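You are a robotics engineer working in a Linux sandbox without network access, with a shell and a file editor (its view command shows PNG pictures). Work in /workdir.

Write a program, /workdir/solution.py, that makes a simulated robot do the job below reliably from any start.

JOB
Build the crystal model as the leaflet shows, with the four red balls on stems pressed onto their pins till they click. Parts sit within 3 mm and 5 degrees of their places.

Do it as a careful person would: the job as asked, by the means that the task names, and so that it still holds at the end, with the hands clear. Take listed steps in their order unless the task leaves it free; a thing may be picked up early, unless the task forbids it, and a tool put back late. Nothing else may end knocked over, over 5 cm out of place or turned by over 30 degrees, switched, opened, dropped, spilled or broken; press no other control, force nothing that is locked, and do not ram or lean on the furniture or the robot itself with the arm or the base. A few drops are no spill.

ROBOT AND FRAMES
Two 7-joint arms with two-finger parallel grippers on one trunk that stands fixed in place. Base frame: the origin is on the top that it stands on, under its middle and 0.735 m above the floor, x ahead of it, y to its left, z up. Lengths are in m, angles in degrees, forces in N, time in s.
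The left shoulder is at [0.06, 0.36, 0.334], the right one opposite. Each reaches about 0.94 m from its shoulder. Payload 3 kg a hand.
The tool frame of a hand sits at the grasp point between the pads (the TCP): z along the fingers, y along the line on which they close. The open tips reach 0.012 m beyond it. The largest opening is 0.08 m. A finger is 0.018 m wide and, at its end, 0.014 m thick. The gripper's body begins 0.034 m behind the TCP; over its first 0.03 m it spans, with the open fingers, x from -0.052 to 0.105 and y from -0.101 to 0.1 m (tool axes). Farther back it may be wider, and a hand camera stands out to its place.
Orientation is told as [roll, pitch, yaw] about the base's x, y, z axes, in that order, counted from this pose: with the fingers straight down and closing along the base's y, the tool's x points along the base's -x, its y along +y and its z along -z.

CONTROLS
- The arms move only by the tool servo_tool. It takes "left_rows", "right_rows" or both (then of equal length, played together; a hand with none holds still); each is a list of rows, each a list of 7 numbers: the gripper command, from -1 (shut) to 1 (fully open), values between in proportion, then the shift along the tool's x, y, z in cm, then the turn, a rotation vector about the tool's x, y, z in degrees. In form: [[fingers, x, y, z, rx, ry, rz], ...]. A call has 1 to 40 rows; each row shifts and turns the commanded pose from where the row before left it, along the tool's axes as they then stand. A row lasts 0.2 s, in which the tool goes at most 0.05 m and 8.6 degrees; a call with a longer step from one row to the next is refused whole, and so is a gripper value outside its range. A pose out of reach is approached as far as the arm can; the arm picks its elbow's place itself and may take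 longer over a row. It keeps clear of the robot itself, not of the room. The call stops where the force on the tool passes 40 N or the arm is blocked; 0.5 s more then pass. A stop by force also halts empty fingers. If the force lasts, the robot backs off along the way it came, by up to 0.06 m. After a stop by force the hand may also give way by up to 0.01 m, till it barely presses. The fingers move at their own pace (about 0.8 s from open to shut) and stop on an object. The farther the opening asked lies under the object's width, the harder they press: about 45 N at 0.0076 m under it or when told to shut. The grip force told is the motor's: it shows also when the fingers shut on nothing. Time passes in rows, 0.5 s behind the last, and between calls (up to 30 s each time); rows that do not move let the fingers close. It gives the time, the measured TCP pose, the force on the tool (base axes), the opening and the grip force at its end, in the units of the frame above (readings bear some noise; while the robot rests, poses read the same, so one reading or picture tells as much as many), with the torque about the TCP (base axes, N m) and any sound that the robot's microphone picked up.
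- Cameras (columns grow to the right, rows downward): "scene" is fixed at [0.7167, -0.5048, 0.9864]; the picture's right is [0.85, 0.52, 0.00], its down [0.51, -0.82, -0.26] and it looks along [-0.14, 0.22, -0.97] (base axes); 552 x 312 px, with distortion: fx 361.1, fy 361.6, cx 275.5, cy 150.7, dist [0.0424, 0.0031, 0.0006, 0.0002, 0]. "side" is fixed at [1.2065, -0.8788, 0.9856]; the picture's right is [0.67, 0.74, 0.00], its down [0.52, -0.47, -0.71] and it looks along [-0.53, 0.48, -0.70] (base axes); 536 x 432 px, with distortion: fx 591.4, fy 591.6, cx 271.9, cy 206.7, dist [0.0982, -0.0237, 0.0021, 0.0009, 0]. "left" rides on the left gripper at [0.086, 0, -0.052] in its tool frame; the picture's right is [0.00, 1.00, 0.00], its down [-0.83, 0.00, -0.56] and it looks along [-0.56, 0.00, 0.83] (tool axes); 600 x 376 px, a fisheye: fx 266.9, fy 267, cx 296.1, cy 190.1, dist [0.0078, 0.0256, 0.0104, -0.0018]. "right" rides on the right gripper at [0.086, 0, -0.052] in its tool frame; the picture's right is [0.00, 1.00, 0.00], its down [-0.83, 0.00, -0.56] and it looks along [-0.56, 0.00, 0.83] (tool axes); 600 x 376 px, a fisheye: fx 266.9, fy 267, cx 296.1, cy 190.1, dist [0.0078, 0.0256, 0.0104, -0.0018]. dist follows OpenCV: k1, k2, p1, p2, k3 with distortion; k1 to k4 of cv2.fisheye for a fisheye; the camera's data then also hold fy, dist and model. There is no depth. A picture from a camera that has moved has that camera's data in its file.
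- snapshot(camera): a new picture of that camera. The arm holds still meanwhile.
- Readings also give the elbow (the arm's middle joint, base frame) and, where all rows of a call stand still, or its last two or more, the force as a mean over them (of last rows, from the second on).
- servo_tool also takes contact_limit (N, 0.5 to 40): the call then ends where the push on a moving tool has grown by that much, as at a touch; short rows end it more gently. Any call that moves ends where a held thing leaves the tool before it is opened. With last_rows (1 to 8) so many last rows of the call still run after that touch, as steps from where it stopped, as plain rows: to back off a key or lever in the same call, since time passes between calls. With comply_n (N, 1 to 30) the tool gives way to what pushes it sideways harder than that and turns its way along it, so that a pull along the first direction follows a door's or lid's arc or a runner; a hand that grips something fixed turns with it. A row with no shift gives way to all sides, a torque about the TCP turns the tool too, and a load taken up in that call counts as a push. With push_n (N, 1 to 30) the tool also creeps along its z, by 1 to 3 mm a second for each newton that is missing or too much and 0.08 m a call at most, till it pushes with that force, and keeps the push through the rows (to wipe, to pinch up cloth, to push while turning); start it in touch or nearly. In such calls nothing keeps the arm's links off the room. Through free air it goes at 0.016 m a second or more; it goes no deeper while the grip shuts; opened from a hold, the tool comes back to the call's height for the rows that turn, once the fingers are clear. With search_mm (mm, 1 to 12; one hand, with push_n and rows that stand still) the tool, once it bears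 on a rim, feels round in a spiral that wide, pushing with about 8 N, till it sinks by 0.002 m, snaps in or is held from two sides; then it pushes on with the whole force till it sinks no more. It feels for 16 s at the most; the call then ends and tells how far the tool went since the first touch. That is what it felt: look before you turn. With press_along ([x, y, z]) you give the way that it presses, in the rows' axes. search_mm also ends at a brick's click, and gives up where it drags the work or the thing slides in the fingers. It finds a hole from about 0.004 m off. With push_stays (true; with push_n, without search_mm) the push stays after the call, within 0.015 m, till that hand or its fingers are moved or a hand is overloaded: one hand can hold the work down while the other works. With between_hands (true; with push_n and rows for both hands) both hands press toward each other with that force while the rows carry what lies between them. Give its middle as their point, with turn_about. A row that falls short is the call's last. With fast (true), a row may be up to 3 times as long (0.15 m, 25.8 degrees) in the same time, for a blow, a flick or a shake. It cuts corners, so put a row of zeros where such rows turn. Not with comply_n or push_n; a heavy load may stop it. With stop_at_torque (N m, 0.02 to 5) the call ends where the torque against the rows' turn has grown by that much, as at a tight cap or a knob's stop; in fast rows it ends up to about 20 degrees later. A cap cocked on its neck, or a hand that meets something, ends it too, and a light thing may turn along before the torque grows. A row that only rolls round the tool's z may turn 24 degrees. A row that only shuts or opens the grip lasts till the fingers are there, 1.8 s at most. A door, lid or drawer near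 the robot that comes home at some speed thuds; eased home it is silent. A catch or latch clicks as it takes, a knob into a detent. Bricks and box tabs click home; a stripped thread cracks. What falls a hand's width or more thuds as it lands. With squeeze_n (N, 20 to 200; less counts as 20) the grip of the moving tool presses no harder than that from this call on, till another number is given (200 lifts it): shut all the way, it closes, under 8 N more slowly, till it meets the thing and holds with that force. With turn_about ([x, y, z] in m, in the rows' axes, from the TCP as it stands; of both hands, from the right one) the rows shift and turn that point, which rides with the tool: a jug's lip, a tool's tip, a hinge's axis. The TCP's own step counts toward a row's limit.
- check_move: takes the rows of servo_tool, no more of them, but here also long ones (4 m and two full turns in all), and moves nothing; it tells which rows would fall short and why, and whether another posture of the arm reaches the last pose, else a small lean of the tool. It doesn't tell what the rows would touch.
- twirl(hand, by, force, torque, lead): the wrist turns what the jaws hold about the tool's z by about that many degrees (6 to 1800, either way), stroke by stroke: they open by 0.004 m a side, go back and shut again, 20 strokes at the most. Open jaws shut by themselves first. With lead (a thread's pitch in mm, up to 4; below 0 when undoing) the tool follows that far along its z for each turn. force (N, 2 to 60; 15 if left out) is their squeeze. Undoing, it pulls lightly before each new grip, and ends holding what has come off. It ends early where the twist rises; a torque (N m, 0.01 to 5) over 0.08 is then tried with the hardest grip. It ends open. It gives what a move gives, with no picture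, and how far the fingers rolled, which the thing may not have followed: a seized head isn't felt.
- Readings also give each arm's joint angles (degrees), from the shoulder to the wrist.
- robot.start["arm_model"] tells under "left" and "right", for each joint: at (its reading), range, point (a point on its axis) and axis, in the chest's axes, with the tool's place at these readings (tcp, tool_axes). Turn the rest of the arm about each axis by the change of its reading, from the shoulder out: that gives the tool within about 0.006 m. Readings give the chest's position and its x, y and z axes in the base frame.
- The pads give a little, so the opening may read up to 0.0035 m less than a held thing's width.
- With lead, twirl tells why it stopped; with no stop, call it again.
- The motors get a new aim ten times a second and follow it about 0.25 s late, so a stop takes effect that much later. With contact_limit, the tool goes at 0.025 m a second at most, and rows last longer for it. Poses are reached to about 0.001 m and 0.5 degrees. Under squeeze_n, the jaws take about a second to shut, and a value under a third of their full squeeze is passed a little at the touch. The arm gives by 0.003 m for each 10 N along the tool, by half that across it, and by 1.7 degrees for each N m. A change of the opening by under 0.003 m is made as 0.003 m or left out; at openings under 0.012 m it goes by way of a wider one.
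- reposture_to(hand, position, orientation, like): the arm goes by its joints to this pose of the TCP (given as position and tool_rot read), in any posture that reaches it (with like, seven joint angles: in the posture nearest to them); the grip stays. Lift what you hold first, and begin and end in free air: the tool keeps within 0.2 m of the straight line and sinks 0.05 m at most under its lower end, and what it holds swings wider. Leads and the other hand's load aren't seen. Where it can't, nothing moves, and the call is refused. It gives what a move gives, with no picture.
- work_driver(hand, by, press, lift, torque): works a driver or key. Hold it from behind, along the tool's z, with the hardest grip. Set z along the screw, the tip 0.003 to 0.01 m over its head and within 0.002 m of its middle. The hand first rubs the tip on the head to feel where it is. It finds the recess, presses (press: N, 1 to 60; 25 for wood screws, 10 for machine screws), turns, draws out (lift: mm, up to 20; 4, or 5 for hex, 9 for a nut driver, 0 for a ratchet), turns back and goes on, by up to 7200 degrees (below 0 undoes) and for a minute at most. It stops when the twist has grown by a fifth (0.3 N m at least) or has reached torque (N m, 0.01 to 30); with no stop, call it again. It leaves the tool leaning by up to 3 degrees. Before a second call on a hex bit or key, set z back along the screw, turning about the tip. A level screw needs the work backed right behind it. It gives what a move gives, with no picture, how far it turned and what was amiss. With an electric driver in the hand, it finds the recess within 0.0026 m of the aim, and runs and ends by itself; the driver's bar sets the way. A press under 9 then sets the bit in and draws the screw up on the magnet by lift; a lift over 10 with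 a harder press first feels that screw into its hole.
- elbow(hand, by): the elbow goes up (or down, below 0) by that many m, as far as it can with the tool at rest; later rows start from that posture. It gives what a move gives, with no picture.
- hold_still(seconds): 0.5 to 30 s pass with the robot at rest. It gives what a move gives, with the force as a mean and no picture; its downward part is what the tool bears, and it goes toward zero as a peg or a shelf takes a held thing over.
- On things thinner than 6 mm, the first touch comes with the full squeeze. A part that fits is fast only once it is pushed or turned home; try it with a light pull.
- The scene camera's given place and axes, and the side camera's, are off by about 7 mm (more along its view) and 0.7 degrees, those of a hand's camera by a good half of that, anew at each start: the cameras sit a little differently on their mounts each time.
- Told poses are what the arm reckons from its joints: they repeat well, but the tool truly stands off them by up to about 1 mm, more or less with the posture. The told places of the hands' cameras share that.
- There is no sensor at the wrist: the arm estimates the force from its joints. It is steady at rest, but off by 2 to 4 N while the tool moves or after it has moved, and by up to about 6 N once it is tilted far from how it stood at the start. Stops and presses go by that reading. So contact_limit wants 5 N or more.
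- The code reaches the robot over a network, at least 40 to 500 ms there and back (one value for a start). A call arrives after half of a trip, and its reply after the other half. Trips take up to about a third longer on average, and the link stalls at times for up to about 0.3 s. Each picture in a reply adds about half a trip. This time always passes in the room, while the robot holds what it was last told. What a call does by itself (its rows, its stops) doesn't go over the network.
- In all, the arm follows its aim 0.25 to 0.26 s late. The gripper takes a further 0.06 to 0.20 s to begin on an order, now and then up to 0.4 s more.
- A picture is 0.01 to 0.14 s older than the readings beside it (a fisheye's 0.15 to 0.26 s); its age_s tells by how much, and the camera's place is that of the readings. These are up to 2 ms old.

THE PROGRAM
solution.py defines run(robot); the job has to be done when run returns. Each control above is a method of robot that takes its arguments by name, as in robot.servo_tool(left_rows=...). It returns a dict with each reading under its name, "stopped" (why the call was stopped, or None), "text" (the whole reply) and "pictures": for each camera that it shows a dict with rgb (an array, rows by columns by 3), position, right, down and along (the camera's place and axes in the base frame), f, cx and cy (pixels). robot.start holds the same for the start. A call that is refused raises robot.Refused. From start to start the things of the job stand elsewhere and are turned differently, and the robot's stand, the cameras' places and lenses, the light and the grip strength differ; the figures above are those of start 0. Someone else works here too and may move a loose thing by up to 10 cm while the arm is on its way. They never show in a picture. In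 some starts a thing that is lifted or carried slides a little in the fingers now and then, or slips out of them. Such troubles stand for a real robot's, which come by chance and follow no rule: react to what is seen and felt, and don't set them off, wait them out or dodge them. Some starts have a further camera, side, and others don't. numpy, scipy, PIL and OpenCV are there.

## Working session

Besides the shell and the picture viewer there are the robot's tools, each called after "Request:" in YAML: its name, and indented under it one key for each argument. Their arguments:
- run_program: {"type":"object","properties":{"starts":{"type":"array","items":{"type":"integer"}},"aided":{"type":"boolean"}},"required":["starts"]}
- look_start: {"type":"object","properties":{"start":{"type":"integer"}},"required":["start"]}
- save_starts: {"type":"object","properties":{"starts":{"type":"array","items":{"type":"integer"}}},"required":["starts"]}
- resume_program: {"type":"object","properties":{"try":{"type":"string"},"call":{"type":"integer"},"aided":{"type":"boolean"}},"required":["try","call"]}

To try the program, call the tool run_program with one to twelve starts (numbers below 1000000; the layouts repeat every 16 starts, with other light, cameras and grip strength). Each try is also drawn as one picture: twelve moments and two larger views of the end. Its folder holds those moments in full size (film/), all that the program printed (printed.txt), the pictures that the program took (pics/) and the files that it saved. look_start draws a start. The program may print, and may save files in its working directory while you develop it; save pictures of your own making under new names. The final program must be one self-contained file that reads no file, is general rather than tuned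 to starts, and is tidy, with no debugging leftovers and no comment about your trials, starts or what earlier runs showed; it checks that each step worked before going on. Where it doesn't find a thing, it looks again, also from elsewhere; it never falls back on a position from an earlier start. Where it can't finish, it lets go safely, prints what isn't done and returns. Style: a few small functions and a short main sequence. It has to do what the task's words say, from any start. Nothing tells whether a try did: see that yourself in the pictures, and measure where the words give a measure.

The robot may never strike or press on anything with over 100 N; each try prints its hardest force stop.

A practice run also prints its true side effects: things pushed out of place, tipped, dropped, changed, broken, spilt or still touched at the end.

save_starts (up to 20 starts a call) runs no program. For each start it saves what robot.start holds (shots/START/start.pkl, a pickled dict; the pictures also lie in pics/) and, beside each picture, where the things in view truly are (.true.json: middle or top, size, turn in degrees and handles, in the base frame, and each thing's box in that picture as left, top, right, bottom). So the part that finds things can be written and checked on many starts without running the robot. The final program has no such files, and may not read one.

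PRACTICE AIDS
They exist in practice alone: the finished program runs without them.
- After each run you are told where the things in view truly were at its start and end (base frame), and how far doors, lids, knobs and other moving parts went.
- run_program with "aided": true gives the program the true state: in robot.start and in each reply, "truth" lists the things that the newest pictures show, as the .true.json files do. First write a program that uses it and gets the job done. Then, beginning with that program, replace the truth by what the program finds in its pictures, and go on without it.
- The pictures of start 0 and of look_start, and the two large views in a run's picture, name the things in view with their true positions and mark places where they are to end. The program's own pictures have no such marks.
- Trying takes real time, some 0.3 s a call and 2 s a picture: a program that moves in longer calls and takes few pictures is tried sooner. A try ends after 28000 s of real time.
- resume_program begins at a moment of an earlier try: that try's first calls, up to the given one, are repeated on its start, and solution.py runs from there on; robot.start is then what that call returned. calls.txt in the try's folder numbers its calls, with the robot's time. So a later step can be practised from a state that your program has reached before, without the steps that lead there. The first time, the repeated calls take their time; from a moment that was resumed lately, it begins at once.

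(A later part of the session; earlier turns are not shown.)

```bash
cd /workdir && cat src/c_find.py
```

```text
# ---------------------------------------------------------------- finding things

Leaflet = namedtuple('Leaflet', 'foot axes left right length')


def ball_sights(view, kind, least_share):
    """Centres of the balls of a kind that one picture shows, their distances judged by their size."""
    patches = ndimage.binary_fill_holes(view.mask(kind.colour)).astype(np.uint8)
    depth = cv2.distanceTransform(patches, cv2.DIST_L2, cv2.DIST_MASK_PRECISE)
    centres = []
    for row, column in np.argwhere((depth > 7) & (depth == ndimage.maximum_filter(depth, 15))):
        guess = view.eye + kind.radius * view.focal[0] / depth[row, column] * view.ray(np.array([column, row]))
        if -0.04 < guess[2] < 0.2 and all(length(guess - centre) > 0.015 for centre in centres):
            centre, share = fit_ball(kind, guess, [view], (4, 2))
            if share > least_share:
                centres.append(centre)
    return centres


def gather(sights, within):
    """Groups of (view, point, ...) sights that agree on a place, the largest first."""
    groups = []
    while sights:
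        group = max(([b for b in sights if length(a[1] - b[1]) < within] for a in sights), key=len)
        groups.append(group)
        sights = [a for a in sights if not any(a is b for b in group)]
    return [group for group in groups if len(group) > 1]


def calibrate(views):
    """The camera's true seat on the hand: the one for which all pictures agree about the standing balls."""
    sights = []
    for kind in (GREEN, RED, STEM):
        height = TRAY_TOP - kind.foot
        for view in views:
            for centre in ball_sights(view, kind, 0.85):
                ray = unit(centre - view.eye)
                if abs(centre[2] - height) < 0.02:
                    sights.append((view, view.eye + ray * (height - view.eye[2]) / ray[2], ray @ view.axes))
    groups = gather(sights, 0.025)
    if len(groups) < 5:
        raise Setback('too few balls are in sight to check the camera by')
    start = np.r_[np.zeros(6), np.ravel([group[0][1] for group in groups])]
    spread = np.r_[[0.005] * 3, [0.01] * 3, [0.05, 0.05, 0.0004] * len(groups)]

    def errors(x):
        for view in views:
            view.seat(x[:6])
        misses = [(unit(place - view.eye) @ view.axes - ray) / 0.0015
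                  for place, group in zip(x[6:].reshape(-1, 3), groups) for view, _, ray in group]
        return np.concatenate([*misses, (x - start) / spread])

    best = least_squares(errors, start, loss='soft_l1', x_scale=0.001).x
    log('calib', len(sights), len(groups), best[:3] * 1000, np.degrees(best[3:6]), np.median(length(errors(best)[:-len(best)].reshape(-1, 3))) * 1.5)  #DEV
    return best[:6]


def find_balls(views, kind):
    """Centres of all balls of a kind's colour and size that several pictures agree on."""
    centres = []
    for group in gather([(view, centre) for view in views for centre in ball_sights(view, kind, 0.45)], 0.015):
        centre, share = fit_ball(kind, np.median([c for _, c in group], axis=0), [view for view, _ in group], (4, 2))
        if share > 0.5 and centre[2] > 0.003 and all(length(centre - other) > 0.02 for other in centres):
            centres.append(centre)
    return centres


def table_grid(height, cell):
    """Points on a level plane over the part of the table that the arm works on."""
    x, y = np.meshgrid(np.arange(0.05, 1.1, cell), np.arange(-0.6, 0.1, cell))
    return np.stack([x, y, np.full_like(x, height)], -1)


def seen_from_above(view, image, grid):
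    """The image laid on the grid, and where that is seen steeply enough to be of use."""
    pixels = view.pixel(grid)
    return sample(image, pixels), view.shows(pixels) & (unit(view.eye - grid)[..., 2] > 0.65)


def looking_down_on(views, point):
    return [view for view in views if unit(view.eye - point)[2] > 0.65] or views


def find_plate(views):
    """The pose of the dark square plate."""
    cell = 0.003
    grid = table_grid(PLATE_TOP, cell)
    dark, count = np.zeros(grid.shape[:2]), np.full(grid.shape[:2], 1e-6)
    for view in views:
        red, seen = seen_from_above(view, view.rgb[..., 0], grid)
        dark += seen * (red < 0.62 * np.percentile(view.rgb[..., 0], 85))
        count += seen
    x, y = np.meshgrid(*[np.arange(-48, 49) * cell] * 2)
    guesses = []
    for angle in np.radians(np.arange(-44, 46, 2)):
        size = abs(on_plate((0, 0, -angle), x, y, 0.0)).max(-1)
        inner, rim = size < PLATE_HALF, abs(size - PLATE_HALF - 0.007) < 0.007
        score = cv2.filter2D(dark / count, -1, inner / inner.sum() - rim / rim.sum())
        guesses.append((score.max(), *grid.reshape(-1, 3)[score.argmax(), :2], angle))
    plate, share = fit_plate(np.array(max(guesses)[1:]), views, (8, 4, 2))
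    log('plate', plate[:2] * 1000, np.degrees(plate[2]), share)  #DEV
    if share < 0.3:
        raise Setback('the base plate is not in sight')
    return plate


def find_standing_tubes(views):
    """Upright tubes, by the dark bore in the white ring of their tops."""
    grid = table_grid(TRAY_TOP + TUBE.top - TUBE.foot, 0.001)
    ring = cv2.circle(np.zeros((13, 13), np.uint8), (6, 6), 5, 1)
    score = np.zeros(grid.shape[:2])
    for view in views:
        light, seen = seen_from_above(view, view.rgb.min(-1), grid)
        rim = cv2.erode(light, ring)
        score += seen * cv2.dilate(np.maximum(rim - light, 0) / (rim + 60), np.ones((3, 3)))
    score = cv2.GaussianBlur(score, (0, 0), 1)
    tubes = []
    for place in grid[(score > 0.7) & (score == ndimage.maximum_filter(score, 15))]:
        guess = Part(TUBE, place - TUBE.top * UP, UP)
        tube, share = fit_part(guess, looking_down_on(views, place), (0.002, 0.002, 1e-5), 1e-4, (3, 2))
        log('   tube', place * 1000, score[length(grid - place) < 1e-6], share)  #DEV
        if share > 0.4:
            tubes.append(Part(TUBE, tube.at, UP))
    return tubes


def white_bars(views, height):
    """Yields a score and a tube for each level bar at that height that is whiter than both of its sides."""
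    x, y = np.meshgrid(*[np.arange(-20, 21) * 0.002] * 2)
    grid = table_grid(height, 0.002)
    lights, seen = np.swapaxes([seen_from_above(view, view.rgb[..., 2], grid) for view in views], 0, 1)
    white = np.log((lights * seen).sum(0) / (seen.sum(0) + 1e-6) + 40)
    usable = ndimage.minimum_filter(seen.sum(0), 21) > 1
    for angle in np.radians(np.arange(0, 180, 6)):
        along, across, _ = np.moveaxis(on_plate((0, 0, -angle), x, y, 0.0), -1, 0)
        strips = [(abs(along - a) < 0.011) & (abs(across - b) < 0.002)
                  for a in (-0.024, 0, 0.024) for b in (0, -0.01, 0.01)]
        means = np.reshape([cv2.filter2D(white, -1, strip / strip.sum()) for strip in strips], (3, 3, *white.shape))
        score = np.tanh(5 * (means[:, 0] - means[:, 1:].max(1))).mean(0) * usable
        axis = on_plate((0, 0, angle), 1, 0, 0.0)
        for row, column in np.argwhere((score > 0.15) & (score == ndimage.maximum_filter(score, 21))):
            yield score[row, column], Part(TUBE, grid[row, column] - (TUBE.top + TUBE.foot) / 2 * axis, axis)


def find_lying_tubes(views):
    """Tubes on their sides, on the table, a tray or its pegs. The clearest come first."""
    guesses = [bar for top in (0, TRAY_TOP, SHORT_PEG_TOP) for bar in white_bars(views, top + TUBE_RADIUS)]
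    guesses.sort(key=lambda guess: -guess[0])
    fits = []
    while guesses and len(fits) < 16:
        score, guess = guesses[0]
        tube, share = fit_part(guess, looking_down_on(views, guess.at), 0.005, 0.1, (6, 4, 3, 2))
        fits.append((score + share, tube))
        log('   lying', score, tube.middle() * 1000, tube.axis, share)  #DEV
        guesses = [other for other in guesses if length(other[1].middle()[:2] - guess.middle()[:2]) > 0.02]
    return [tube for support, tube in sorted(fits, key=lambda fit: -fit[0]) if support > 1.12]


def standing_out(view, colour, points, flanks):
    """By how much the points show more of the colour than all of their flanks do."""
    image, pixels = view.rgb @ SHADES[colour], view.pixel(points)
    outside = sample(image, view.pixel(flanks)).max(0)
    return np.clip((sample(image, pixels) - outside) / (abs(outside) + 40), 0, 0.4), view.shows(pixels)


def axis_scores(view, kind, centre, axes):
    """How well a picture supports each axis for the part with that ball: by its dark bore, or by its shaft."""
    sight = unit(view.eye - centre)
    facing, side = axes @ sight, unit(np.cross(axes, sight))
    if kind in (GREEN, RED):
        ends, across = centre + kind.top * np.sign(facing)[:, None] * axes, np.cross(axes, side)
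        contrast, seen = standing_out(view, 'dark', ends + 0.0022 * np.array([side, -side, across, -across]),
                                      ends + 0.006 * around(sight, 4)[:, None])
        return (seen * (contrast - 0.08)).mean(0) * np.clip(6 * abs(facing) - 1.8, 0, 1)
    heights = np.linspace(-0.025, -0.07, 6) if kind is STEM else np.array([-0.038, -0.03, -0.022, 0.022, 0.03, 0.038])
    spine = centre + heights[:, None, None] * axes
    flanks = np.array([spine + 0.01 * side, spine - 0.01 * side])
    contrast, seen = standing_out(view, 'blue' if kind is BLUE else 'white', spine, flanks)
    return (seen * np.minimum(contrast, 0.2)).mean(0) * (abs(facing) < 0.9)


def find_axis(views, kind, centre):
    """The part with that ball, turned the way that the pictures support best, and that support."""
    axes = all_ways(3000)
    if kind in (STEM, BLUE):
        axes = axes[centre[2] + (kind.foot - kind.centre) * (axes[:, 2] if kind is STEM else abs(axes[:, 2])) > 0]
    scores = sum(axis_scores(view, kind, centre, axes) for view in views)
    best = axes[scores.argmax()]
    axis = unit(axes[(scores >= scores.max() - 0.15 * abs(scores.max())) & (axes @ best > 0.85)].mean(0))
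    return fit_part(Part(kind, centre - kind.centre * axis, axis), views, 0.001, 0.1, (4, 3, 2))[0], scores.max()


def shows_bore(view, part):
    """Whether the part's top is darker in its middle than on its rim."""
    rings = part.point(part.kind.top) + np.multiply.outer([0.002, 0.0055], around(part.axis, 8))
    middle, rim = sample(view.rgb.max(-1), view.pixel(rings))
    return np.median(middle) < 0.75 * np.percentile(rim, 25)


def find_held(view, guess, axes):
    """The held part, which may have slid down or turned in the fingers since the guess. The axes are the tool's."""
    def fit_from(part):
        return fit_part(part, [view], (0.002, 0.001, 0.002), 0.02, (8, 4, 2), axes)

    fits = [fit_from(guess.displaced(-slide * UP, 0)) for slide in (0, 0.005, 0.010, 0.015)]
    part, share = max(fits, key=lambda fit: fit[1] + 0.3 * shows_bore(view, fit[0]) + 0.22 * (fit is fits[0]))
    if part is not fits[0][0]: log('  ! slid', (part.at - guess.at) * 1000, fits[0][1], share)  #DEV
    for way, steps in ((axes[:, 1], 5), (np.cross(part.axis, axes[:, 1]), 1)):
        if part.kind is STEM and share < 0.8:
            leans = [0.09 * step * way for step in range(-steps, steps + 1) if step]
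            fits = [(part, share)] + [fit_from(part.displaced(0, lean)) for lean in leans]
            part, share = max(fits, key=lambda fit: fit[1] + 0.11 * (fit is fits[0]))
            if part is not fits[0][0]: log('  ! leans', np.degrees(np.cross(guess.axis, part.axis) @ axes), fits[0][1], share)  #DEV
    global SHARE; SHARE = share  #DEV
    if part.kind not in LONG_KINDS and not shows_bore(view, part):
        turned, support = find_axis([view], part.kind, part.at)
        if support > 0.22:
            log('  ! turned', support)  #DEV
            part = turned if turned.axis @ (view.eye - part.at) > 0 else turned.flipped()
    return part


def find_lean(views, guess, cover):
    """The held part as another camera sees it, and the share of its outline that fits."""
    leans = np.vstack([size * around(guess.axis, count) for size, count in ((0, 1), (0.08, 6), (0.18, 8), (0.3, 12))])
    return max((fit_part(guess.displaced(0, lean), views, 0.004, 0.1, (8, 4, 3, 2), cover=cover) for lean in leans),
               key=lambda fit: fit[1])


def matched_points(views):
    """Points in the room, from features that successive pictures share."""
    sift, points = cv2.SIFT_create(), []
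    features = [(view, *sift.detectAndCompute(view.picture['rgb'], None)) for view in views]
    for (first, spots, marks), (second, other_spots, other_marks) in zip(features, features[1:]):
        for match, rival in cv2.BFMatcher().knnMatch(marks, other_marks, k=2):
            if match.distance < 0.8 * rival.distance:
                one = first.ray(np.array(spots[match.queryIdx].pt))
                two = second.ray(np.array(other_spots[match.trainIdx].pt))
                ways = np.array([one, -two, unit(np.cross(one, two))]).T
                distance, _, miss = np.linalg.lstsq(ways, second.eye - first.eye, rcond=None)[0]
                if distance > 0.12 and abs(miss) < 0.003 and one @ two < 0.99:
                    points.append(first.eye + distance * one)
    return np.reshape(points, (-1, 3))


def find_leaflet(views, plate):
    """The leaning card near the plate: a point on its foot, its axes (along, up its slope, normal) and its extent."""
    points = matched_points(views)
    points = points[(length(points[:, :2] - plate[:2]) < 0.45) & (abs(points[:, 2] - 0.16) < 0.15)]
    best, random = [], np.random.default_rng(0)
    for _ in range(2000 if len(points) > 15 else 0):
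        a, b, c = points[random.choice(len(points), 3, replace=False)]
        normal = unit(np.cross(b - a, c - a))
        inliers = points[abs((points - a) @ normal) < 0.003]
        if 0.2 < abs(normal[2]) < 0.85 and len(inliers) > len(best):
            best = inliers
    if len(best) < 15:
        raise Setback('the leaflet is not in sight')
    middle = best.mean(0)
    normal = np.linalg.svd(best - middle)[2][2]
    normal *= np.sign(normal[2])
    along = unit(np.cross(UP, normal))
    slope = np.cross(normal, along)
    foot = middle - slope * middle[2] / slope[2]
    axes = np.array([along, slope, normal])
    sideways, upward, _ = axes @ (best - foot).T
    log('leaflet', len(best), foot, normal, sideways.min(), sideways.max(), upward.max())  #DEV
    return Leaflet(foot, axes, sideways.min() - 0.03, sideways.max() + 0.03, upward.max() + 0.03)


def on_leaflet(leaflet, point):
    """Whether the point is on or behind the card, as its printed balls are."""
    sideways, _, out = leaflet.axes @ (point - leaflet.foot)
    return leaflet.left < sideways < leaflet.right and out < 0.005


def identify(views, kind, centre):
    """The part that a ball belongs to. One that stands on a level top is set exactly upright."""
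    near = [view for view in views if length(view.eye - centre) < 0.45] or views
    long_kind = {RED: STEM, BLUE: BLUE}.get(kind)
    if long_kind and centre[2] > long_kind.centre - long_kind.foot - 0.003:
        part = Part(long_kind, centre - long_kind.centre * UP, UP)
    else:
        part, support = find_axis(near, kind, centre)
        if kind is RED:
            stem, rival = find_axis(near, STEM, centre)
            log('     red', support, rival)  #DEV
            part = stem if rival > max(2 * support, 0.15) else part
        part = part.flipped() if part.axis[2] < 0 and part.kind is not STEM else part
    log('  ', part.kind.name, centre * 1000, part.axis)  #DEV
    for top in (0, TRAY_TOP):
        if part.axis[2] > 0.97 and abs(part.point(part.kind.foot)[2] - top) < 0.003:
            return Part(part.kind, np.r_[centre[:2], top - part.kind.foot], UP)
    return part


def find_parts(views, leaflet, built):
    """All loose parts in sight, standing or fallen."""
    parts = list(built)

    def lacking(kind):
        return sum(part.kind is kind for part in parts) < sum(slot.kind is kind for slot in SLOTS)

    def keep(candidates):
        for part in candidates:
            if lacking(part.kind) and not on_leaflet(leaflet, part.middle()) and not any(map(part.overlaps, parts)):
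                parts.append(part)

    for kind in (GREEN, RED, BLUE):
        keep(identify(views, kind, centre) for centre in find_balls(views, kind) if not on_leaflet(leaflet, centre)
             and all(length(centre - part.point(part.kind.centre)) > 0.012 for part in built))
    keep(find_standing_tubes(views))
    if lacking(TUBE):
        keep(find_lying_tubes(views))
    return parts[len(built):]
```

```bash
cd /workdir && cat src/d_plan.py src/e_hand.py
```

```text
# ---------------------------------------------------------------- the arm's shape, and planning

SHOULDER = np.array([0.06, -0.36, 0.334])
UPPER_ARM, FOREARM, FOREARM_KINK = 0.3266, 0.3928, 0.212
LEAST_ROOM, AMPLE_ROOM = 0.003, 0.010
GRASP_PLAY, RELEASE_PLAY, HOVER, CLEAR_HEIGHT = 0.016, 0.008, 0.06, 0.21
# How the hand may lean from a part's axis when it takes it: tilt and roll.
LEANS = [(tilt, 0) for tilt in (0, 10, 20, 30, 35, 39, 42, 45, 50, 55, 60, 65, 70, 80, 90, 100, 110, 120,
                                -40, -50, -60, -75, -90, -105, -120)]
STEM_LEANS = [*LEANS, *itertools.product((0, -90, 90), (-35, -30, -20, -15, -10, 10, 15, 20, 30, 35))]
# By how much the hand may stop short of the best grip, and the cost of that.
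SHORTFALLS = {0: 0, 0.003: 2, 0.006: 6, 0.009: 13, 0.011: 30}

# The hand's body, rear body, bracket, camera, strut, handle and last link: limits of x, y and z in the tool frame.
HAND_BOXES = np.array([[-22, 22, -104, 104, -50, -34], [-30, 30, -104, 104, -105, -50], [-52, -20, -17, 17, -81, -43],
                       [76, 112, -14, 14, -82, -47], [25, 85, -8, 8, -96, -62], [-32, 32, -85, 0, -150, -110],
                       [-44, 44, -44, 44, -260, -105]]) / 1000
FINGER_BOXES = np.array([[-10, 10, 0, 15, -8, 12], [-10, 10, 0, 26, -34, -8]]) / 1000
CAMERA_SEAT = np.array([0.086, 0, -0.052])
# Spheres of the wrist and forearm: from the wrist back along the forearm, along its hinge, toward the hand; radius.
ARM_SPHERES = np.array([[0, 0, 0, 56], [0, 75, 0, 56], [0, 10, 45, 56], [60, 92, 0, 35], [100, 86, 0, 35],
                        [140, 80, 0, 35], [180, 50, 0, 50], [220, 0, 0, 60], [270, 0, 0, 60], [320, 0, 0, 60]]) / 1000
OWN_BASE = np.array([[SHOULDER[0], SHOULDER[1] + y, z, 0.0985 if z < 0.14 else 0.07]
                     for z in np.arange(0.01, 0.38, 0.02) for y in (-0.006, 0.006)])


@dataclass
class Scene:
    """What is known about the table."""
    plate: np.ndarray
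    leaflet: Leaflet
    loose: list
    pegs: np.ndarray
    built: list = field(default_factory=list)
    tried_grasps: list = field(default_factory=list)

    def seated(self, slot):
        return Part(slot.kind, on_plate(self.plate, slot.post.x, slot.post.y, slot.height), UP)

    def lies_on_plate(self, part):
        return length(part.middle()[:2] - self.plate[:2]) < PLATE_HALF * 1.3

    def obstacles(self, without=None):
        """Rows of centre and radius that stand for everything the arm must not touch."""
        side, card = np.linspace(-PLATE_HALF, PLATE_HALF, 11), self.leaflet
        sideways, upward = np.meshgrid(np.arange(card.left, card.right, 0.018), np.arange(0, card.length, 0.018))
        rows = [OWN_BASE, sized(self.pegs - 0.002 * UP, 0.002),
                sized(on_plate(self.plate, *np.meshgrid(side, side), PLATE_TOP), 0.001),
                sized(card.foot + sideways[..., None] * card.axes[0] + upward[..., None] * card.axes[1], 0.004)]
        for post in CENTRE + CORNERS + PINS:
            heights = np.arange(post.tip - 0.002, PLATE_TOP, -0.006)
            rows.append(sized(on_plate(self.plate, post.x, post.y, heights), ROD_RADIUS))
        return np.vstack(rows + [self.part_spheres(without)])

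    def part_spheres(self, without=None):
        parts = self.loose_but(without) + [self.seated(slot) for slot in self.built]
        return np.reshape([part.spheres() for part in parts], (-1, 4))

    def loose_for(self, slot):
        return [part for part in self.loose if part.kind is slot.kind]

    def loose_but(self, part):
        return [other for other in self.loose if not part or length(other.middle() - part.middle()) > 0.008]


def heading(way):
    return np.degrees(np.arctan2(way[1], way[0]))


def azimuth(point):
    return heading(point[:3] - SHOULDER)


def arm_shape(pose):
    """With the elbow up: the wrist's and forearm's spheres, the reach to spare, and the angles of joints 1, 3, 5, 7."""
    x, y, z = frame(pose).T
    turns = np.radians(np.unique(np.clip(pose[3] - azimuth(pose) + np.arange(-120, 121, 2), -100, 196)))[:, None]
    links = -np.cos(turns) * x - np.sin(turns) * y
    wrists, hinges = pose[:3] - 0.207 * z - 0.088 * links, np.cross(links, z)
    spans, lines = length(wrists - SHOULDER), unit(wrists - SHOULDER)
    cosine = (FOREARM ** 2 + spans ** 2 - UPPER_ARM ** 2) / (2 * FOREARM * spans)
    bend = np.arccos(np.clip(cosine, -1, 1))[:, None] + FOREARM_KINK
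    lefts = unit(np.cross(UP, lines))
    forearms = lines * np.cos(bend) - np.cross(lines, lefts) * np.sin(bend)
    facing = (hinges * lefts).sum(1)
    misfit = abs((forearms * hinges).sum(1)) + ((links * forearms).sum(1) < -0.3) + (facing < -0.3)
    k = (misfit - 0.02 * facing).argmin()
    centres = wrists[k] + ARM_SPHERES[:, :3] @ [-forearms[k], hinges[k], links[k]]
    spare = min(UPPER_ARM + FOREARM + 0.002 - spans[k], spans[k] - 0.213) if misfit[k] < 0.04 else -1
    twist = np.arctan2(np.cross(lefts[k], hinges[k]) @ forearms[k], facing[k])
    return sized(centres, ARM_SPHERES[:, 3]), spare, [azimuth(wrists[k]), 0, *np.degrees([twist, -turns[k, 0]])]


def gap(spheres, others):
    return (length(others[:, None, :3] - spheres[:, :3]) - others[:, 3:] - spheres[:, 3]).min()


def room(pose, opening, obstacles, load=None, floor=TRAY_TOP):
    """The least distance that the hand, the arm and a carried part keep from the obstacles and from the reach's end."""
    spheres, spare, _ = arm_shape(pose)
    if spare < 0:
        return spare
    if load:
        spheres = np.vstack([spheres, load.in_room(pose).spheres()])
    fingers = FINGER_BOXES + np.array([0, 0, 1, 1, 0, 0]) * opening / 2
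    boxes = np.vstack([HAND_BOXES, fingers, fingers * [1, 1, -1, -1, 1, 1]]).reshape(-1, 3, 2)
    middles, halves, axes = boxes.mean(2), np.ptp(boxes, axis=2) / 2, frame(pose)
    local = (obstacles[:, None, :3] - pose[:3]) @ axes
    hand = length(np.maximum(abs(local - middles) - halves, 0)) - obstacles[:, 3:]
    lowest = min((pose[2] + middles @ axes[2] - halves @ abs(axes[2])).min(), (spheres[:, 2] - spheres[:, 3]).min())
    return min(spare, hand.min(), gap(spheres, obstacles), lowest - floor + 0.003)


def tightness(distance):
    """The cost of keeping only that distance."""
    return np.inf if distance < LEAST_ROOM else (400 * max(AMPLE_ROOM - distance, 0)) ** 2


def holding_upright(grip, place, yaw):
    """The tool pose that holds the gripped part upright with its origin at the place."""
    x, y, z = DOWN @ grip.axis
    pose = np.r_[0, 0, 0, wrapped(yaw), np.degrees([np.arctan2(-x, z), np.arcsin(y)])]
    return np.r_[place - frame(pose) @ grip.at, pose[3:]]


def upright_tilt(grip):
    """The hand's tilt when the gripped part is upright. Outside a middle range the camera can't judge its lean."""
    return holding_upright(grip, np.zeros(3), 0)[4]


def entry_height(slot):
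    """The height of a part's origin when its foot is just over the post's tip."""
    return slot.post.tip + 0.008 - slot.kind.foot


def threaded_height(slot):
    """The height of a part's origin from which it can be left to slide down its post."""
    return max(slot.height, slot.post.tip - 0.008)


def plan_setting(scene, slot, grip, near_yaw):
    """The cost, the yaw and the height of the release for putting the gripped part on its post."""
    obstacles, place = scene.obstacles(), scene.seated(slot).at
    opening, threaded = slot.kind.width + RELEASE_PLAY, threaded_height(slot)
    options = [(np.inf, 0.0, 0.0)]
    if slot.kind in LONG_KINDS and not -31 < upright_tilt(grip) < 80:
        return options[0]
    for yaw in np.degrees(scene.plate[2]) + np.arange(-90, 181, 15):
        def room_at(z):
            return room(holding_upright(grip, np.r_[place[:2], z], yaw), opening, obstacles)

        least = room_at(threaded)
        if least >= LEAST_ROOM:
            least = min(least, *map(room_at, np.linspace(threaded, 0.2 - slot.kind.foot, 7)[1:]))
            release = threaded
            while release > slot.height and room_at(max(release - 0.005, slot.height)) >= min(least, 0.007):
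                release = max(release - 0.005, slot.height)
            turning = 0.004 * abs(yaw - near_yaw) + 0.01 * abs(yaw - 60)
            options.append((tightness(least) + 30 * (release - slot.height) + turning, yaw, release))
    return min(options)


def grasp_options(part):
    """Tool poses for taking the part, each with a first cost. Some stop short of the part's origin or beside it."""
    outward, slant = azimuth(part.at), np.degrees(np.arccos(part.axis[2]))
    leaning = Rotation.from_euler('ZY', [outward if part.standing else heading(part.axis), slant], degrees=True)
    remoteness = 10 * abs(length(part.at[:2] - SHOULDER[:2]) - 0.5)
    lying_shaft = part.kind in (TUBE, BLUE) and slant > 60
    slides = (0, 0.011, 0.022) if lying_shaft and part.kind is TUBE else (0,)
    for spin, lean in itertools.product(range(0, 360, 15), STEM_LEANS if part.kind is STEM else LEANS):
        pose = pose_of(part.at, leaning * turn_of(np.r_[part.at, spin, lean]))
        yaw, tilt, roll = pose[3:]
        if -91 < yaw - outward < 186 and -31 < tilt < 71 and abs(roll) < (20 if lying_shaft else 33):
            back = 0.91 * UP if lying_shaft else frame(pose) @ [-0.42 * part.standing, 0, -0.91]
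            awkwardness = np.abs([*lean, tilt, roll]) @ [0.05, 0.1, 0.05, 0.1] + 0.002 * abs(yaw - 45)
            for slide, (short, cost) in itertools.product(slides, SHORTFALLS.items()):
                yield remoteness + awkwardness + cost + 500 * slide, np.r_[part.point(-slide) + short * back, pose[3:]]


def grasp_room(pose, part, obstacles):
    """The room that the open hand has on its way down to the pose."""
    floor = TRAY_TOP if part.lowest() > 0.001 else 0
    opening, least = part.kind.width + GRASP_PLAY, 1
    for lift in (0, 0.015, 0.035, HOVER, 0.1, 0.15):
        if least >= LEAST_ROOM:
            least = min(least, room(at_height(pose, pose[2] + lift), opening, obstacles, floor=floor))
    return least


def grip_cost(scene, slot, grip):
    """What it takes to get the gripped part on its post: at once, after standing it up, or after laying it down."""
    return min(plan_setting(scene, slot, grip, 45)[0], 40 if -51 < upright_tilt(grip) < 91 else 80)


def plan_grasps(scene, slot, parts):
    """Yields the ways to take one of the parts, each as that part and a tool pose.

    Parts that have fallen on the plate come first, and grips that don't suit the slot last.
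    """
    parts = parts + [part.flipped() for part in parts if part.axis[2] < 0.9 and part.kind is not STEM]
    options = [(cost - 50 * scene.lies_on_plate(part), part, pose)
               for part in parts for cost, pose in grasp_options(part)]
    queue = sorted((cost, order, False) for order, (cost, _, _) in enumerate(options))
    obstacles, settings = {part: scene.obstacles(part) for part in parts}, {}
    while queue:
        cost, order, checked = heapq.heappop(queue)
        _, part, pose = options[order]
        if checked:
            log('  plan', slot.kind.name, part.at * 1000, pose[3:], 'short', length(part.at - pose[:3]) * 1000, 'cost', cost, 'room', 1000 * grasp_room(pose, part, obstacles[part]), part.axis if part.axis[2] < 1 else '')  #DEV
            yield part, pose
            continue
        cost += tightness(grasp_room(pose, part, obstacles[part]))
        if np.isfinite(cost):
            grip = part.in_tool(pose)
            key = tuple(np.round(np.r_[grip.at * 10, grip.axis], 2))
            if key not in settings:
                settings[key] = grip_cost(scene, slot, grip)
            repeats = sum(length(pose[:3] - other[:3]) < 0.002 and length(pose[3:] - other[3:]) < 20
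                          for other in scene.tried_grasps)
            heapq.heappush(queue, (cost + settings[key] + 8 * repeats, order, True))


def in_the_way(scene, slot):
    """The fewest other parts that have to be set aside before a fallen part for the slot can be taken."""
    wanted = scene.loose_for(slot)
    if any(part.standing for part in wanted) or next(plan_grasps(scene, slot, wanted), None):
        return []
    grasps = itertools.islice(plan_grasps(replace(scene, loose=wanted), slot, wanted), 40)
    return min(([other for other in scene.loose_but(part) if grasp_room(pose, part, other.spheres()) < LEAST_ROOM]
                for part, pose in grasps), key=len, default=[])


def parking_options(grip, spot):
    """Tool poses that set the gripped part down at a spot, each with a first cost.

    Upright is best. Failing that, a ball is turned part of the way, and a long part is laid so that it can be
    taken again the right way round.
    """
    place = np.r_[spot, TRAY_TOP - grip.kind.foot]
    for yaw in azimuth(place) + np.arange(-90, 181, 30):
        upright = holding_upright(grip, place, yaw)
        for share in (1,) if grip.kind in LONG_KINDS else np.arange(1, 0.2, -0.08):
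            pose = upright * [1, 1, 1, 1, share, share]
            yield 0.3 * length(pose - upright), np.r_[place - frame(pose) @ grip.at, pose[3:]]
        if grip.kind in LONG_KINDS:
            pose = np.r_[0, 0, 0, upright[3], upright[4] - np.copysign(90, upright[4]), 0]
            laid = grip.in_room(pose)
            pose[:3] = np.r_[spot - laid.middle()[:2], TRAY_TOP + 0.002 - laid.lowest()]
            yield 100 + 0.1 * abs(wrapped(heading(-laid.axis) - azimuth(place)) - 55), pose


def plan_parking(scene, grip):
    """A pose that sets the gripped part down on a tray, between two pegs and away from parts that have fallen."""
    obstacles, options = scene.obstacles(), []
    spots = [(a + b)[:2] / 2 for a, b in itertools.combinations(scene.pegs, 2) if 0.06 < length(a - b) < 0.11]
    for spot in spots:
        remoteness = 30 * abs(length(spot - SHOULDER[:2]) - 0.5) + 900 * (spot[1] - scene.plate[1]) ** 2
        crowding = 50 * any(length(part.at[:2] - spot) < 0.2 for part in scene.loose if not part.standing)
        options += [(remoteness + crowding + cost, pose) for cost, pose in parking_options(grip, spot)]
    best = (np.inf, None)
    for cost, pose in sorted(options, key=lambda option: option[0]):
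        if cost < best[0]:
            part = grip.in_room(pose)
            cost += tightness(min(grasp_room(pose, part, obstacles), gap(part.spheres(), obstacles)))
            best = (cost, pose) if cost < best[0] else best
    if best[1] is None:
        raise Setback(f'there is no room to put the {grip.kind.name} down')
    log('  ! parking', best[0], best[1][:3] * 1000, best[1][3:], grip.in_room(best[1]).axis)  #DEV
    return best[1]


def turning_place(pose):
    """The pose moved to a distance from the shoulder at which the hand can turn freely."""
    out = pose[:2] - SHOULDER[:2]
    return np.r_[SHOULDER[:2] + unit(out) * np.clip(length(out), 0.36, 0.72), pose[2:]]


def route(scene, start, goal, opening, load=None, lowest=CLEAR_HEIGHT):
    """Poses that lead up from the start, across by the clearest way and down to the goal."""
    obstacles, options, corners = scene.obstacles(), [], (start, turning_place(start), turning_place(goal), goal)
    for height in lowest + np.arange(0, 0.16, 0.03):
        first, second, third, last = (at_height(pose, height) for pose in corners)
        for steep in ([], [(second + third) / 2], [second, third]):
            way = [first, second, *(np.r_[pose[:4], 20, 0] for pose in steep), third, last]
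            rooms = np.array([room(pose, opening, obstacles, load) for pose in waypoints(way, 0.025, 12)])
            options.append((np.square(np.clip(0.018 - rooms, 0, 0.03)).sum() + 2e-4 * height, len(options), way))
            if rooms.min() > 0.018:
                return way + [goal]
    log('    route', min(options)[0] * 1e6, min(options)[1])  #DEV
    return min(options)[2] + [goal]


# ---------------------------------------------------------------- moving and looking

TOUCH = 9


class Hand:
    """One arm. Rows count from the pose it was last told to take, so that aim is kept track of."""

    def __init__(self, robot, side, helper=None):
        self.robot, self.side, self.helper, self.reply = robot, side, helper, robot.start
        self.aim, self.mount, self.opening, self.grip, self.heard = self.pose, np.zeros(6), 0.08, None, ''

    def read(self, name):
        return self.reply[f'{self.side}_{name}']

    @property
    def pose(self):
        """The measured pose. Its yaw counts the way that the joints are wound; the left arm's are mirrored."""
        turn, joints = Rotation.from_euler('xyz', self.read('tool_rot'), degrees=True), self.read('joint angles')
        wound = joints[0] + joints[2] - joints[6]
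        return pose_of(self.read('position'), turn, near=wound if self.side == 'right' else -wound)

    @property
    def holding(self):
        return self.opening == 0

    @property
    def clicked(self):
        return 'snap' in self.heard or 'click' in self.heard

    def call(self, control, **arguments):
        try:
            reply = getattr(self.robot, control)(**arguments)
        except self.robot.Refused as refusal:
            raise Setback(f'{control} was refused ({refusal})') from None
        self.heard += str(reply.get('heard') or '')
        return reply

    def rows(self, poses):
        fingers = self.opening / 0.04 - 1
        return [[fingers, *(100 * (b[:3] - a[:3]) @ frame(a)).tolist(),
                 *Rotation.from_matrix(frame(a).T @ frame(b)).as_rotvec(degrees=True).tolist()]
                for a, b in zip(poses, poses[1:])]

    def play(self, poses, **options):
        """Follows the poses and tells whether it got to the last one. Fingers that have lost their part open."""
        rows = self.rows(poses + [poses[-1]] * 2)
        for first in range(0, len(rows), 40):
            self.reply = self.call('servo_tool', **{f'{self.side}_rows': rows[first:first + 40]}, **options)
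            if self.reply['stopped']:
                break
        miss = self.pose - poses[-1]
        arrived = not self.reply['stopped'] and length(miss[:3]) < 0.007 and length(miss[3:]) < 3
        self.aim = poses[-1] + miss / 2 if arrived else self.pose
        if not arrived or self.reply.get('heard'): log('    move', poses[-1][:3] * 1000, poses[-1][3:], 'miss', miss[:3] * 1000, miss[3:], str(self.reply['stopped'])[:60], self.reply.get('heard'), self.read('ft_force'), self.read('joint angles'))  #DEV
        if self.holding and self.read('finger_gap') < 0.6 * self.grip.kind.width:
            self.set_fingers(self.grip.kind.width + RELEASE_PLAY)
            raise Setback(f'the {self.grip.kind.name} is not in the fingers')
        return arrived

    def move(self, *way, step=0.04):
        if not self.play(waypoints([self.aim, *way], step, 8)):
            raise Setback(f"the arm did not get where it was sent ({self.reply['stopped'] or 'out of reach'})")

    def feel(self, goal):
        """Goes slowly to the goal, or until it touches something."""
        self.play(waypoints([self.aim, goal], 0.005, 2), contact_limit=TOUCH)

    def push_down(self, depth):
        """Lowers the aim by that much, whether or not the hand can follow."""
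        goal = at_height(self.aim, self.aim[2] - depth)
        self.play(waypoints([self.aim, goal], 0.001, 1))
        if not self.reply['stopped']:
            self.aim = goal

    def reaches(self, *way):
        reply = self.call('check_move', **{f'{self.side}_rows': self.rows(waypoints([self.aim, *way], 0.2, 45))})
        if f'{self.side} hand would fall short' in reply: log('    short:', reply[f'{self.side} hand would fall short'][:150])  #DEV
        return f'{self.side} hand would fall short' not in reply

    def set_fingers(self, opening):
        self.opening = opening
        self.play([self.aim] * 2)

    def finger_spheres(self):
        side, pose = self.read('finger_gap') / 2, self.pose
        finger = ((0.01, 0.004), (0.012, -0.008), (0.02, -0.025))
        local = [(0, sign * (side + out), z) for sign in (-1, 1) for out, z in finger]
        return sized(pose[:3] + np.array(local) @ frame(pose).T, 0.012)

    def elbow_drift(self):
        """By how many degrees joints 3 and 7 differ from the posture that the plan reckons with."""
        return abs(np.array(self.read('joint angles'))[2::4] - arm_shape(self.aim)[2][1::2])

    def reposture(self, pose):
        """Goes to the pose by the joints, in the posture that the plan reckons with. The way must be free."""
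        joints = np.array(self.read('joint angles'))
        joints[::2] = arm_shape(pose)[2]
        self.reply = self.call('reposture_to', hand=self.side, position=pose[:3].tolist(), like=joints.tolist(),
                               orientation=turn_of(pose).as_euler('xyz', degrees=True).tolist())
        self.aim = self.pose

    def raise_elbow(self):
        """Brings the elbow back to straight above the arm's line. The hand must be in free air."""
        for _ in range(3):
            if self.elbow_drift().max() < 4:
                return
            before = self.elbow_drift(), self.reply['t']  #DEV
            try:
                self.reposture(self.aim)
            except Setback:
                log('    ! reposture refused')  #DEV
                self.reply = self.call('elbow', hand=self.side, by=0.3)
            log('    elbow', before[0], self.elbow_drift(), self.reply['t'] - before[1])  #DEV

    def look(self):
        return View(self.call('snapshot', camera=self.side)['pictures'][self.side], self.mount)
```

```bash
cd /workdir && cat src/f_job.py src/z_dev.py dev/build.py
```

```text
# ---------------------------------------------------------------- surveying

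REST = np.array([0.52, -0.30, 0.33, 30, 0, 0])
LOOKOUTS = np.array([(0.34, -0.27, 0.27, 0, 34, 0), (0.60, -0.27, 0.25, 0, 0, 0), (0.62, -0.25, 0.30, 90, 0, 0),
                     (0.47, -0.25, 0.30, 90, 0, 0), (0.34, -0.25, 0.28, 90, 34, 0), (0.55, -0.23, 0.30, 90, 34, 0),
                     (0.72, -0.23, 0.28, 90, 34, 0), (0.76, -0.27, 0.26, 180, 30, 0), (0.55, -0.27, 0.26, 180, 0, 0),
                     (0.38, -0.27, 0.25, 180, 0, 0)])
SHOWING = np.array([0.50, -0.15, 0.42, -65, 50, 0])
HELPER_LOOKOUTS = np.array([(0.52, -0.025, 0.50, -100, -45, 0), (0.46, -0.03, 0.50, -70, -45, 0),
                            (0.40, -0.07, 0.50, -40, -45, 0)])
HELPER_REST = np.array([0.42, 0.30, 0.50, -20, 0, 0])
OVER_LEAFLET = 0.35


def persist(step, attempts):
    """Calls the step with the number of the attempt until it meets no setback and no fit that breaks down."""
    for attempt in range(attempts):
        try:
            return step(attempt)
        except (Setback, ValueError) as setback:
            reason = str(setback)
            print(f'Setback: {reason}.')
            log('  ! setback:', type(setback).__name__, reason)  #DEV
    raise Setback(reason)


def withdraw(hand):
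    """Straight up, and over to where the hand is clear of everything."""
    above = at_height(hand.aim, max(hand.aim[2], CLEAR_HEIGHT))
    higher = at_height(turning_place(above), max(above[2], REST[2]))
    if not hand.play(waypoints([hand.aim, above, higher, REST], 0.04, 8)):
        if hand.aim[2] < REST[2] - 0.02:
            raise Setback('the hand could not be lifted clear')
        log('  ! rest by joints')  #DEV
        hand.reposture(REST)
    if not hand.holding:
        hand.opening = 0.08
    hand.raise_elbow()


def look_around(hand, attempt):
    """Pictures of the whole work area. Each further attempt takes them from slightly different places."""
    hand.helper.move(at_height(hand.helper.aim, max(hand.helper.aim[2], OVER_LEAFLET)), HELPER_REST)
    withdraw(hand)
    shift = np.r_[0.015 * np.cos(2.4 * attempt), 0.015 * np.sin(2.4 * attempt), 0.025, 0, 0, 0] * (attempt > 0)
    views = []
    for pose in LOOKOUTS:
        hand.move(pose + shift)
        views.append(hand.look())
    withdraw(hand)
    return views


def first_survey(hand, attempt):
    views = look_around(hand, attempt)
    hand.mount = calibrate(views)
    for view in views:
        view.seat(hand.mount)
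    plate = find_plate(views)
    leaflet = find_leaflet(views, plate)
    parts = find_parts(views, leaflet, [])
    if len(parts) < len(SLOTS) and attempt < 2:
        raise Setback('some parts are not in sight')
    pegs = [(*part.at[:2], LONG_PEG_TOP if part.kind in LONG_KINDS else SHORT_PEG_TOP) for part in parts]
    return Scene(plate, leaflet, parts, np.array(pegs))


def is_filled(hand, scene, slot, views):
    """Whether the clearest pictures show a part in the slot. A stem must have clicked, too."""
    part = scene.seated(slot)
    shares = sorted(fit_part(part, [view], 0.001, 1e-4, (4, 2), cover=scene.part_spheres(part))[1] for view in views)
    log('    filled', np.mean(shares[-3:]))  #DEV
    return np.mean(shares[-3:]) > 0.5 and (slot.kind is not STEM or hand.clicked)


def survey_again(hand, scene, slot, attempt):
    """Finds the plate, the leaflet and the loose parts anew, and whether the slot has got its part after all."""
    views = look_around(hand, attempt)
    scene.plate = find_plate(views)
    scene.leaflet = find_leaflet(views, scene.plate)
    if not hand.holding and is_filled(hand, scene, slot, views):
        scene.built.append(slot)
    scene.loose = find_parts(views, scene.leaflet, [scene.seated(done) for done in scene.built])
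    log('  ! survey', len(scene.built), len(scene.loose), hand.holding)  #DEV


# ---------------------------------------------------------------- taking a part

def approach(hand, scene, slot, parts):
    """Brings the open hand over one of the parts that it can take. Gives that part and the pose to take it in."""
    for part, pose in itertools.islice(plan_grasps(scene, slot, parts), 12):
        hand.opening = slot.kind.width + GRASP_PLAY
        *across, above, _ = route(scene, hand.aim, pose, hand.opening)
        hand.move(*across)
        hand.raise_elbow()
        way = [above, at_height(pose, pose[2] + HOVER)]
        if hand.reaches(*way, pose) and hand.play(waypoints([hand.aim, *way], 0.04, 8)):
            log('    drift', hand.elbow_drift())  #DEV
            if hand.elbow_drift()[1] < 10:
                if 4 < hand.elbow_drift().max() < 12:
                    hand.reposture(hand.aim)
                    log('    redrift', hand.elbow_drift(), (hand.pose - way[1])[:3] * 1000)  #DEV
                return part, pose
    raise Setback(f'no {slot.kind.name} is where the hand can take it')


def measure_grip(hand):
    """Finds how the part sits between the fingers. Gives the picture that shows it."""
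    view, pose = hand.look(), hand.pose
    part = find_held(view, hand.grip.in_room(pose), frame(pose))
    found = part.in_tool(pose); log('    grip', found.at * 1000, 'axis', np.degrees(np.cross(hand.grip.axis, found.axis)), 'share', SHARE, 'gap', hand.read('finger_gap') * 1000); draw(view, 'grip', part_outline(part, view.eye))  #DEV
    hand.grip = part.in_tool(pose)
    return view


def measure_lean(hand, scene):
    """Shows a long part to the other hand's camera if the own one sees it only end on."""
    if hand.grip.kind not in LONG_KINDS or unit(CAMERA_SEAT - hand.grip.at) @ hand.grip.axis < 0.93:
        return
    hand.move(*route(scene, hand.aim, SHOWING, hand.grip.kind.width, hand.grip, lowest=0.3))
    views = []
    for pose in HELPER_LOOKOUTS:
        hand.helper.move(pose)
        views.append(hand.helper.look())
    hand.helper.move(HELPER_REST)
    part, share = find_lean(views, hand.grip.in_room(hand.pose), hand.finger_spheres())
    found = part.in_tool(hand.pose); log('  ! side', found.at * 1000, 'axis', np.degrees(np.cross(hand.grip.axis, found.axis)), 'share', share); [draw(view, 'side', part_outline(part, view.eye)) for view in views]  #DEV
    import pickle; pickle.dump(([v.picture for v in views], hand.pose, hand.grip.kind.name, hand.grip.at, hand.grip.axis, hand.finger_spheres()), open('side%03d.pkl' % len(_SHOTS), 'wb'))  #DEV
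    if share > 0.5:
        hand.grip.axis = part.in_tool(hand.pose).axis
    withdraw(hand)


def pick(hand, scene, slot, parts):
    """Takes one of the parts, which are of the slot's kind, and lifts it."""
    planned, pose = approach(hand, scene, slot, parts)
    scene.tried_grasps.append(pose)
    view = hand.look()
    part, share = fit_nearby(lambda shift: fit_part(planned.displaced(shift, 0), [view], LEVEL_SHIFT, 1e-4, (8, 4, 2)))
    log('    hover', (part.at - planned.at) * 1000, 'share', share, 'q', hand.read('joint angles')); draw(view, 'hover', part_outline(part, view.eye))  #DEV
    if share < 0.35 or length(part.at - planned.at) > 0.008:
        raise Setback(f'the {slot.kind.name} is no longer where it was')
    pose = pose + np.r_[part.at - planned.at, 0, 0, 0]
    hand.move(at_height(pose, pose[2] + 0.035))
    hand.feel(pose)
    if hand.pose[2] > pose[2] + 0.003:
        raise Setback(f'the hand touched something on its way to the {slot.kind.name}')
    hand.grip, hand.heard = part.in_tool(hand.pose), ''
    hand.set_fingers(0)
    if abs(hand.read('finger_gap') + 0.001 - slot.kind.width) > 0.003:
        hand.set_fingers(slot.kind.width + GRASP_PLAY)
        raise Setback(f'the fingers did not close on the {slot.kind.name}')
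    log('    shut', hand.grip.at * 1000, hand.read('ft_force'), 'drift', hand.elbow_drift())  #DEV
    hand.grip.at[1], scene.loose = 0, scene.loose_but(planned)
    hand.move(at_height(hand.aim, hand.aim[2] + 0.025), step=0.005)
    hand.move(at_height(hand.aim, hand.aim[2] + 0.035))
    measure_grip(hand)
    if part.axis[2] < 0.99:
        measure_lean(hand, scene)


def let_go(hand):
    hand.set_fingers(hand.grip.kind.width + RELEASE_PLAY)
    hand.move(at_height(hand.aim, CLEAR_HEIGHT))


def put_down(hand, scene):
    """Sets the held part down on a free spot of a tray."""
    pose = plan_parking(scene, hand.grip)
    hand.move(*route(scene, hand.aim, at_height(pose, pose[2] + 0.025), hand.grip.kind.width, hand.grip))
    hand.feel(at_height(pose, pose[2] - 0.001))
    if hand.pose[2] > pose[2] + 0.004:
        raise Setback(f'something is in the way of putting the {hand.grip.kind.name} down')
    let_go(hand)
    part = hand.grip.in_room(pose)
    scene.loose.append(replace(part, axis=UP) if part.axis[2] > 0.999 else part)


def fetch(hand, scene, slot):
    """Takes a part for the slot, after setting aside what keeps the hand from it."""
    for other in in_the_way(scene, slot):
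        log('  ! aside', other.kind.name, other.at * 1000)  #DEV
        pick(hand, scene, next(its for its in SLOTS if its.kind is other.kind), [other])
        put_down(hand, scene)
    pick(hand, scene, slot, scene.loose_for(slot))


# ---------------------------------------------------------------- putting a part on

# Where to aim beside the post, along and across the hand, in each round of tries.
ROUNDS = 0.0015 * np.array([[(0, 0), (-1, 0)], [(0, 0), (1, 0)], [(0, 1), (0, -1)], [(-2, 0), (2, 0)]])


def over_post(hand, scene, slot, yaw, height, nudge=(0, 0)):
    """The pose that holds the part upright over its post, its origin at the height."""
    return holding_upright(hand.grip, on_plate((*scene.seated(slot).at[:2], np.radians(yaw)), *nudge, height), yaw)


def line_up(hand, scene, slot, yaw, height, nudge=(0, 0)):
    """Moves the part over its post until a picture of both part and plate shows it there."""
    for _ in range(4):
        view = measure_grip(hand)
        cover = np.vstack([scene.part_spheres(), hand.finger_spheres(), hand.grip.in_room(hand.pose).spheres()])
        plate, share = fit_nearby(lambda shift: fit_plate(scene.plate + shift, [view], (5, 3, 2), cover=cover))
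        log('    plate', (plate - scene.plate)[:2] * 1000, np.degrees(plate - scene.plate)[2], 'share', share); draw(view, 'plate', unhidden(plate_outline(plate, view.eye), view.eye, cover), True)  #DEV
        if share < 0.3:
            raise Setback('the base plate is no longer where it was')
        scene.plate = plate
        goal = over_post(hand, scene, slot, yaw, height, nudge)
        miss = goal - hand.pose
        log('    miss', miss[:3] * 1000, miss[3:])  #DEV
        if room(goal, slot.kind.width, scene.obstacles()) < 0:
            raise Setback(f'the {slot.kind.name} has turned too far in the fingers')
        hand.move(goal, step=0.01)
        if length(miss[:2]) < 0.004 and length(miss[3:]) < 2:
            return


def carry(hand, scene, slot):
    """Brings the part to just over its post. Gives the hand's yaw there and the height for letting go."""
    cost, yaw, release = plan_setting(scene, slot, hand.grip, hand.aim[3])
    log('  setting', cost, yaw, release)  #DEV
    if not np.isfinite(cost):
        put_down(hand, scene)
        raise Setback(f'the {slot.kind.name} has to be gripped another way')
    above = 0.19 - slot.kind.foot
    hand.move(*route(scene, hand.aim, over_post(hand, scene, slot, yaw, above), slot.kind.width, hand.grip))
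    if slot.kind is STEM:
        line_up(hand, scene, slot, yaw, above)
        hand.feel(over_post(hand, scene, slot, yaw, entry_height(slot)))
    return yaw, release


def press_home(hand):
    """Presses the stem down in small steps until it clicks, and eases off again."""
    start, rest = hand.aim, hand.read('ft_force')[2]
    for _ in range(8):
        if hand.clicked or hand.read('ft_force')[2] - rest > 25:
            break
        hand.push_down(0.002)
        log('    press', hand.aim[2] * 1000, hand.pose[2] * 1000, hand.read('ft_force'), hand.reply.get('heard'))  #DEV
    hand.push_down(hand.aim[2] - start[2] + 0.001)
    return hand.clicked


def lower_on(hand, scene, slot, yaw, release, nudge):
    """One try at getting the part onto its post. Tells whether it went on; if not, the hand comes back up."""
    line_up(hand, scene, slot, yaw, entry_height(slot), nudge)
    start, goal = hand.aim, over_post(hand, scene, slot, yaw, release + 0.001, nudge)
    if room(goal, slot.kind.width, scene.obstacles()) < 0:
        log('  ! no room')  #DEV
        return False
    hand.feel(goal)
    log('    down to', hand.grip.in_room(hand.pose).at[2] * 1000, 'of', release * 1000, hand.read('ft_force'))  #DEV
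    threaded = hand.pose[2] - goal[2] < threaded_height(slot) - release + 0.0035
    if threaded and (slot.kind is not STEM or press_home(hand)):
        return True
    hand.move(at_height(hand.aim, start[2]), step=0.01)
    return False


def place(hand, scene, slot):
    """Puts the held part on its post, lets go and checks that it has come to rest in its slot."""
    for count, nudges in enumerate(ROUNDS):
        if count % 2:
            measure_lean(hand, scene)
        yaw, release = carry(hand, scene, slot)
        if any(lower_on(hand, scene, slot, yaw, release, nudge) for nudge in nudges):
            break
    else:
        raise Setback(f'the {slot.kind.name} did not go on its post')
    let_go(hand)
    if not is_filled(hand, scene, slot, [hand.look()]):
        raise Setback(f'the {slot.kind.name} is not seen in its place')
    scene.built.append(slot)


# ---------------------------------------------------------------- the job

def fill(hand, scene, slot, attempt):
    """Gets a part into the slot. After a setback it looks at everything again, and every other time grips anew."""
    if attempt:
        if hand.holding and (attempt % 2 == 0 or hand.grip.kind is not slot.kind):
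            put_down(hand, scene)
        survey_again(hand, scene, slot, attempt)
    if slot not in scene.built:
        if not hand.holding:
            fetch(hand, scene, slot)
        place(hand, scene, slot)


def clear_away(hand, scene):
    if hand.holding:
        put_down(hand, scene)
    withdraw(hand)


def run(robot):
    hand, scene = Hand(robot, 'right', helper=Hand(robot, 'left')), None
    try:
        scene = persist(partial(first_survey, hand), 4)
        import pickle; pickle.dump((scene.plate, tuple(scene.leaflet), [(p.kind.name, p.at) for p in scene.loose]), open('scene.pkl', 'wb'))  #DEV
        for slot in SLOTS:
            log('==', len(scene.built), slot.kind.name, slot.post, 't', hand.reply['t'])  #DEV
            persist(partial(fill, hand, scene, slot), 10)
    except Setback as setback:
        missing = SLOTS[len(scene.built):] if scene else SLOTS
        print(f'Not done, since {setback}. Still to go on:', ', '.join(slot.kind.name for slot in missing))
    try:
        persist(lambda attempt: clear_away(hand, scene), 3)
    except Setback as setback:
        print(f'The hand is not clear, since {setback}.')
    robot.snapshot(camera='scene'); finish()  #DEV


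import time as _time
_LOG, _SHOTS, _T0 = open('log.txt', 'w'), [], _time.time()
def log(*a):
    def f(x):
        if isinstance(x, (np.ndarray, list)) and len(x) and not isinstance(x[0], str): return '[' + ' '.join('%.1f' % v if abs(v) >= 1 or v == 0 else '%.2f' % v for v in np.ravel(x)) + ']'
        return '%.3g' % x if isinstance(x, float) else str(x)
    _LOG.write(' '.join(map(f, a)) + '\n'); _LOG.flush()
def draw(view, tag, outline, again=False):
    if not (again and _SHOTS):
        _SHOTS.append(cv2.resize(view.picture['rgb'][..., ::-1], None, fx=2, fy=2, interpolation=cv2.INTER_CUBIC)); log('      #%d' % len(_SHOTS), tag)
        if len(_SHOTS) > 1: _SHOTS[-2] = None
    im = _SHOTS[-1]
    for pts, _, seen, _ in outline:
        for p in view.pixel(pts)[seen]: cv2.circle(im, tuple(np.round((p * 2 + 0.5) * 8).astype(int).tolist()), 8, (255, 0, 255), -1, cv2.LINE_AA, 3)
    cv2.imwrite('o%03d.jpg' % len(_SHOTS), im)
def finish():
    log('real time', _time.time() - _T0, 'cpu', _time.process_time()); print('\n' * 25)
import glob,sys,re
final=len(sys.argv)>1 and sys.argv[1]=='final'
s=''.join(open(f).read() for f in sorted(glob.glob('/workdir/src/*.py')) if not(final and 'z_dev' in f))
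if final: s=''.join(l for l in s.splitlines(True) if '#DEV' not in l).rstrip()+'\n'
open('/workdir/solution.py','w').write(s); compile(s,'solution.py','exec'); print(len(s.splitlines()),'lines')
```

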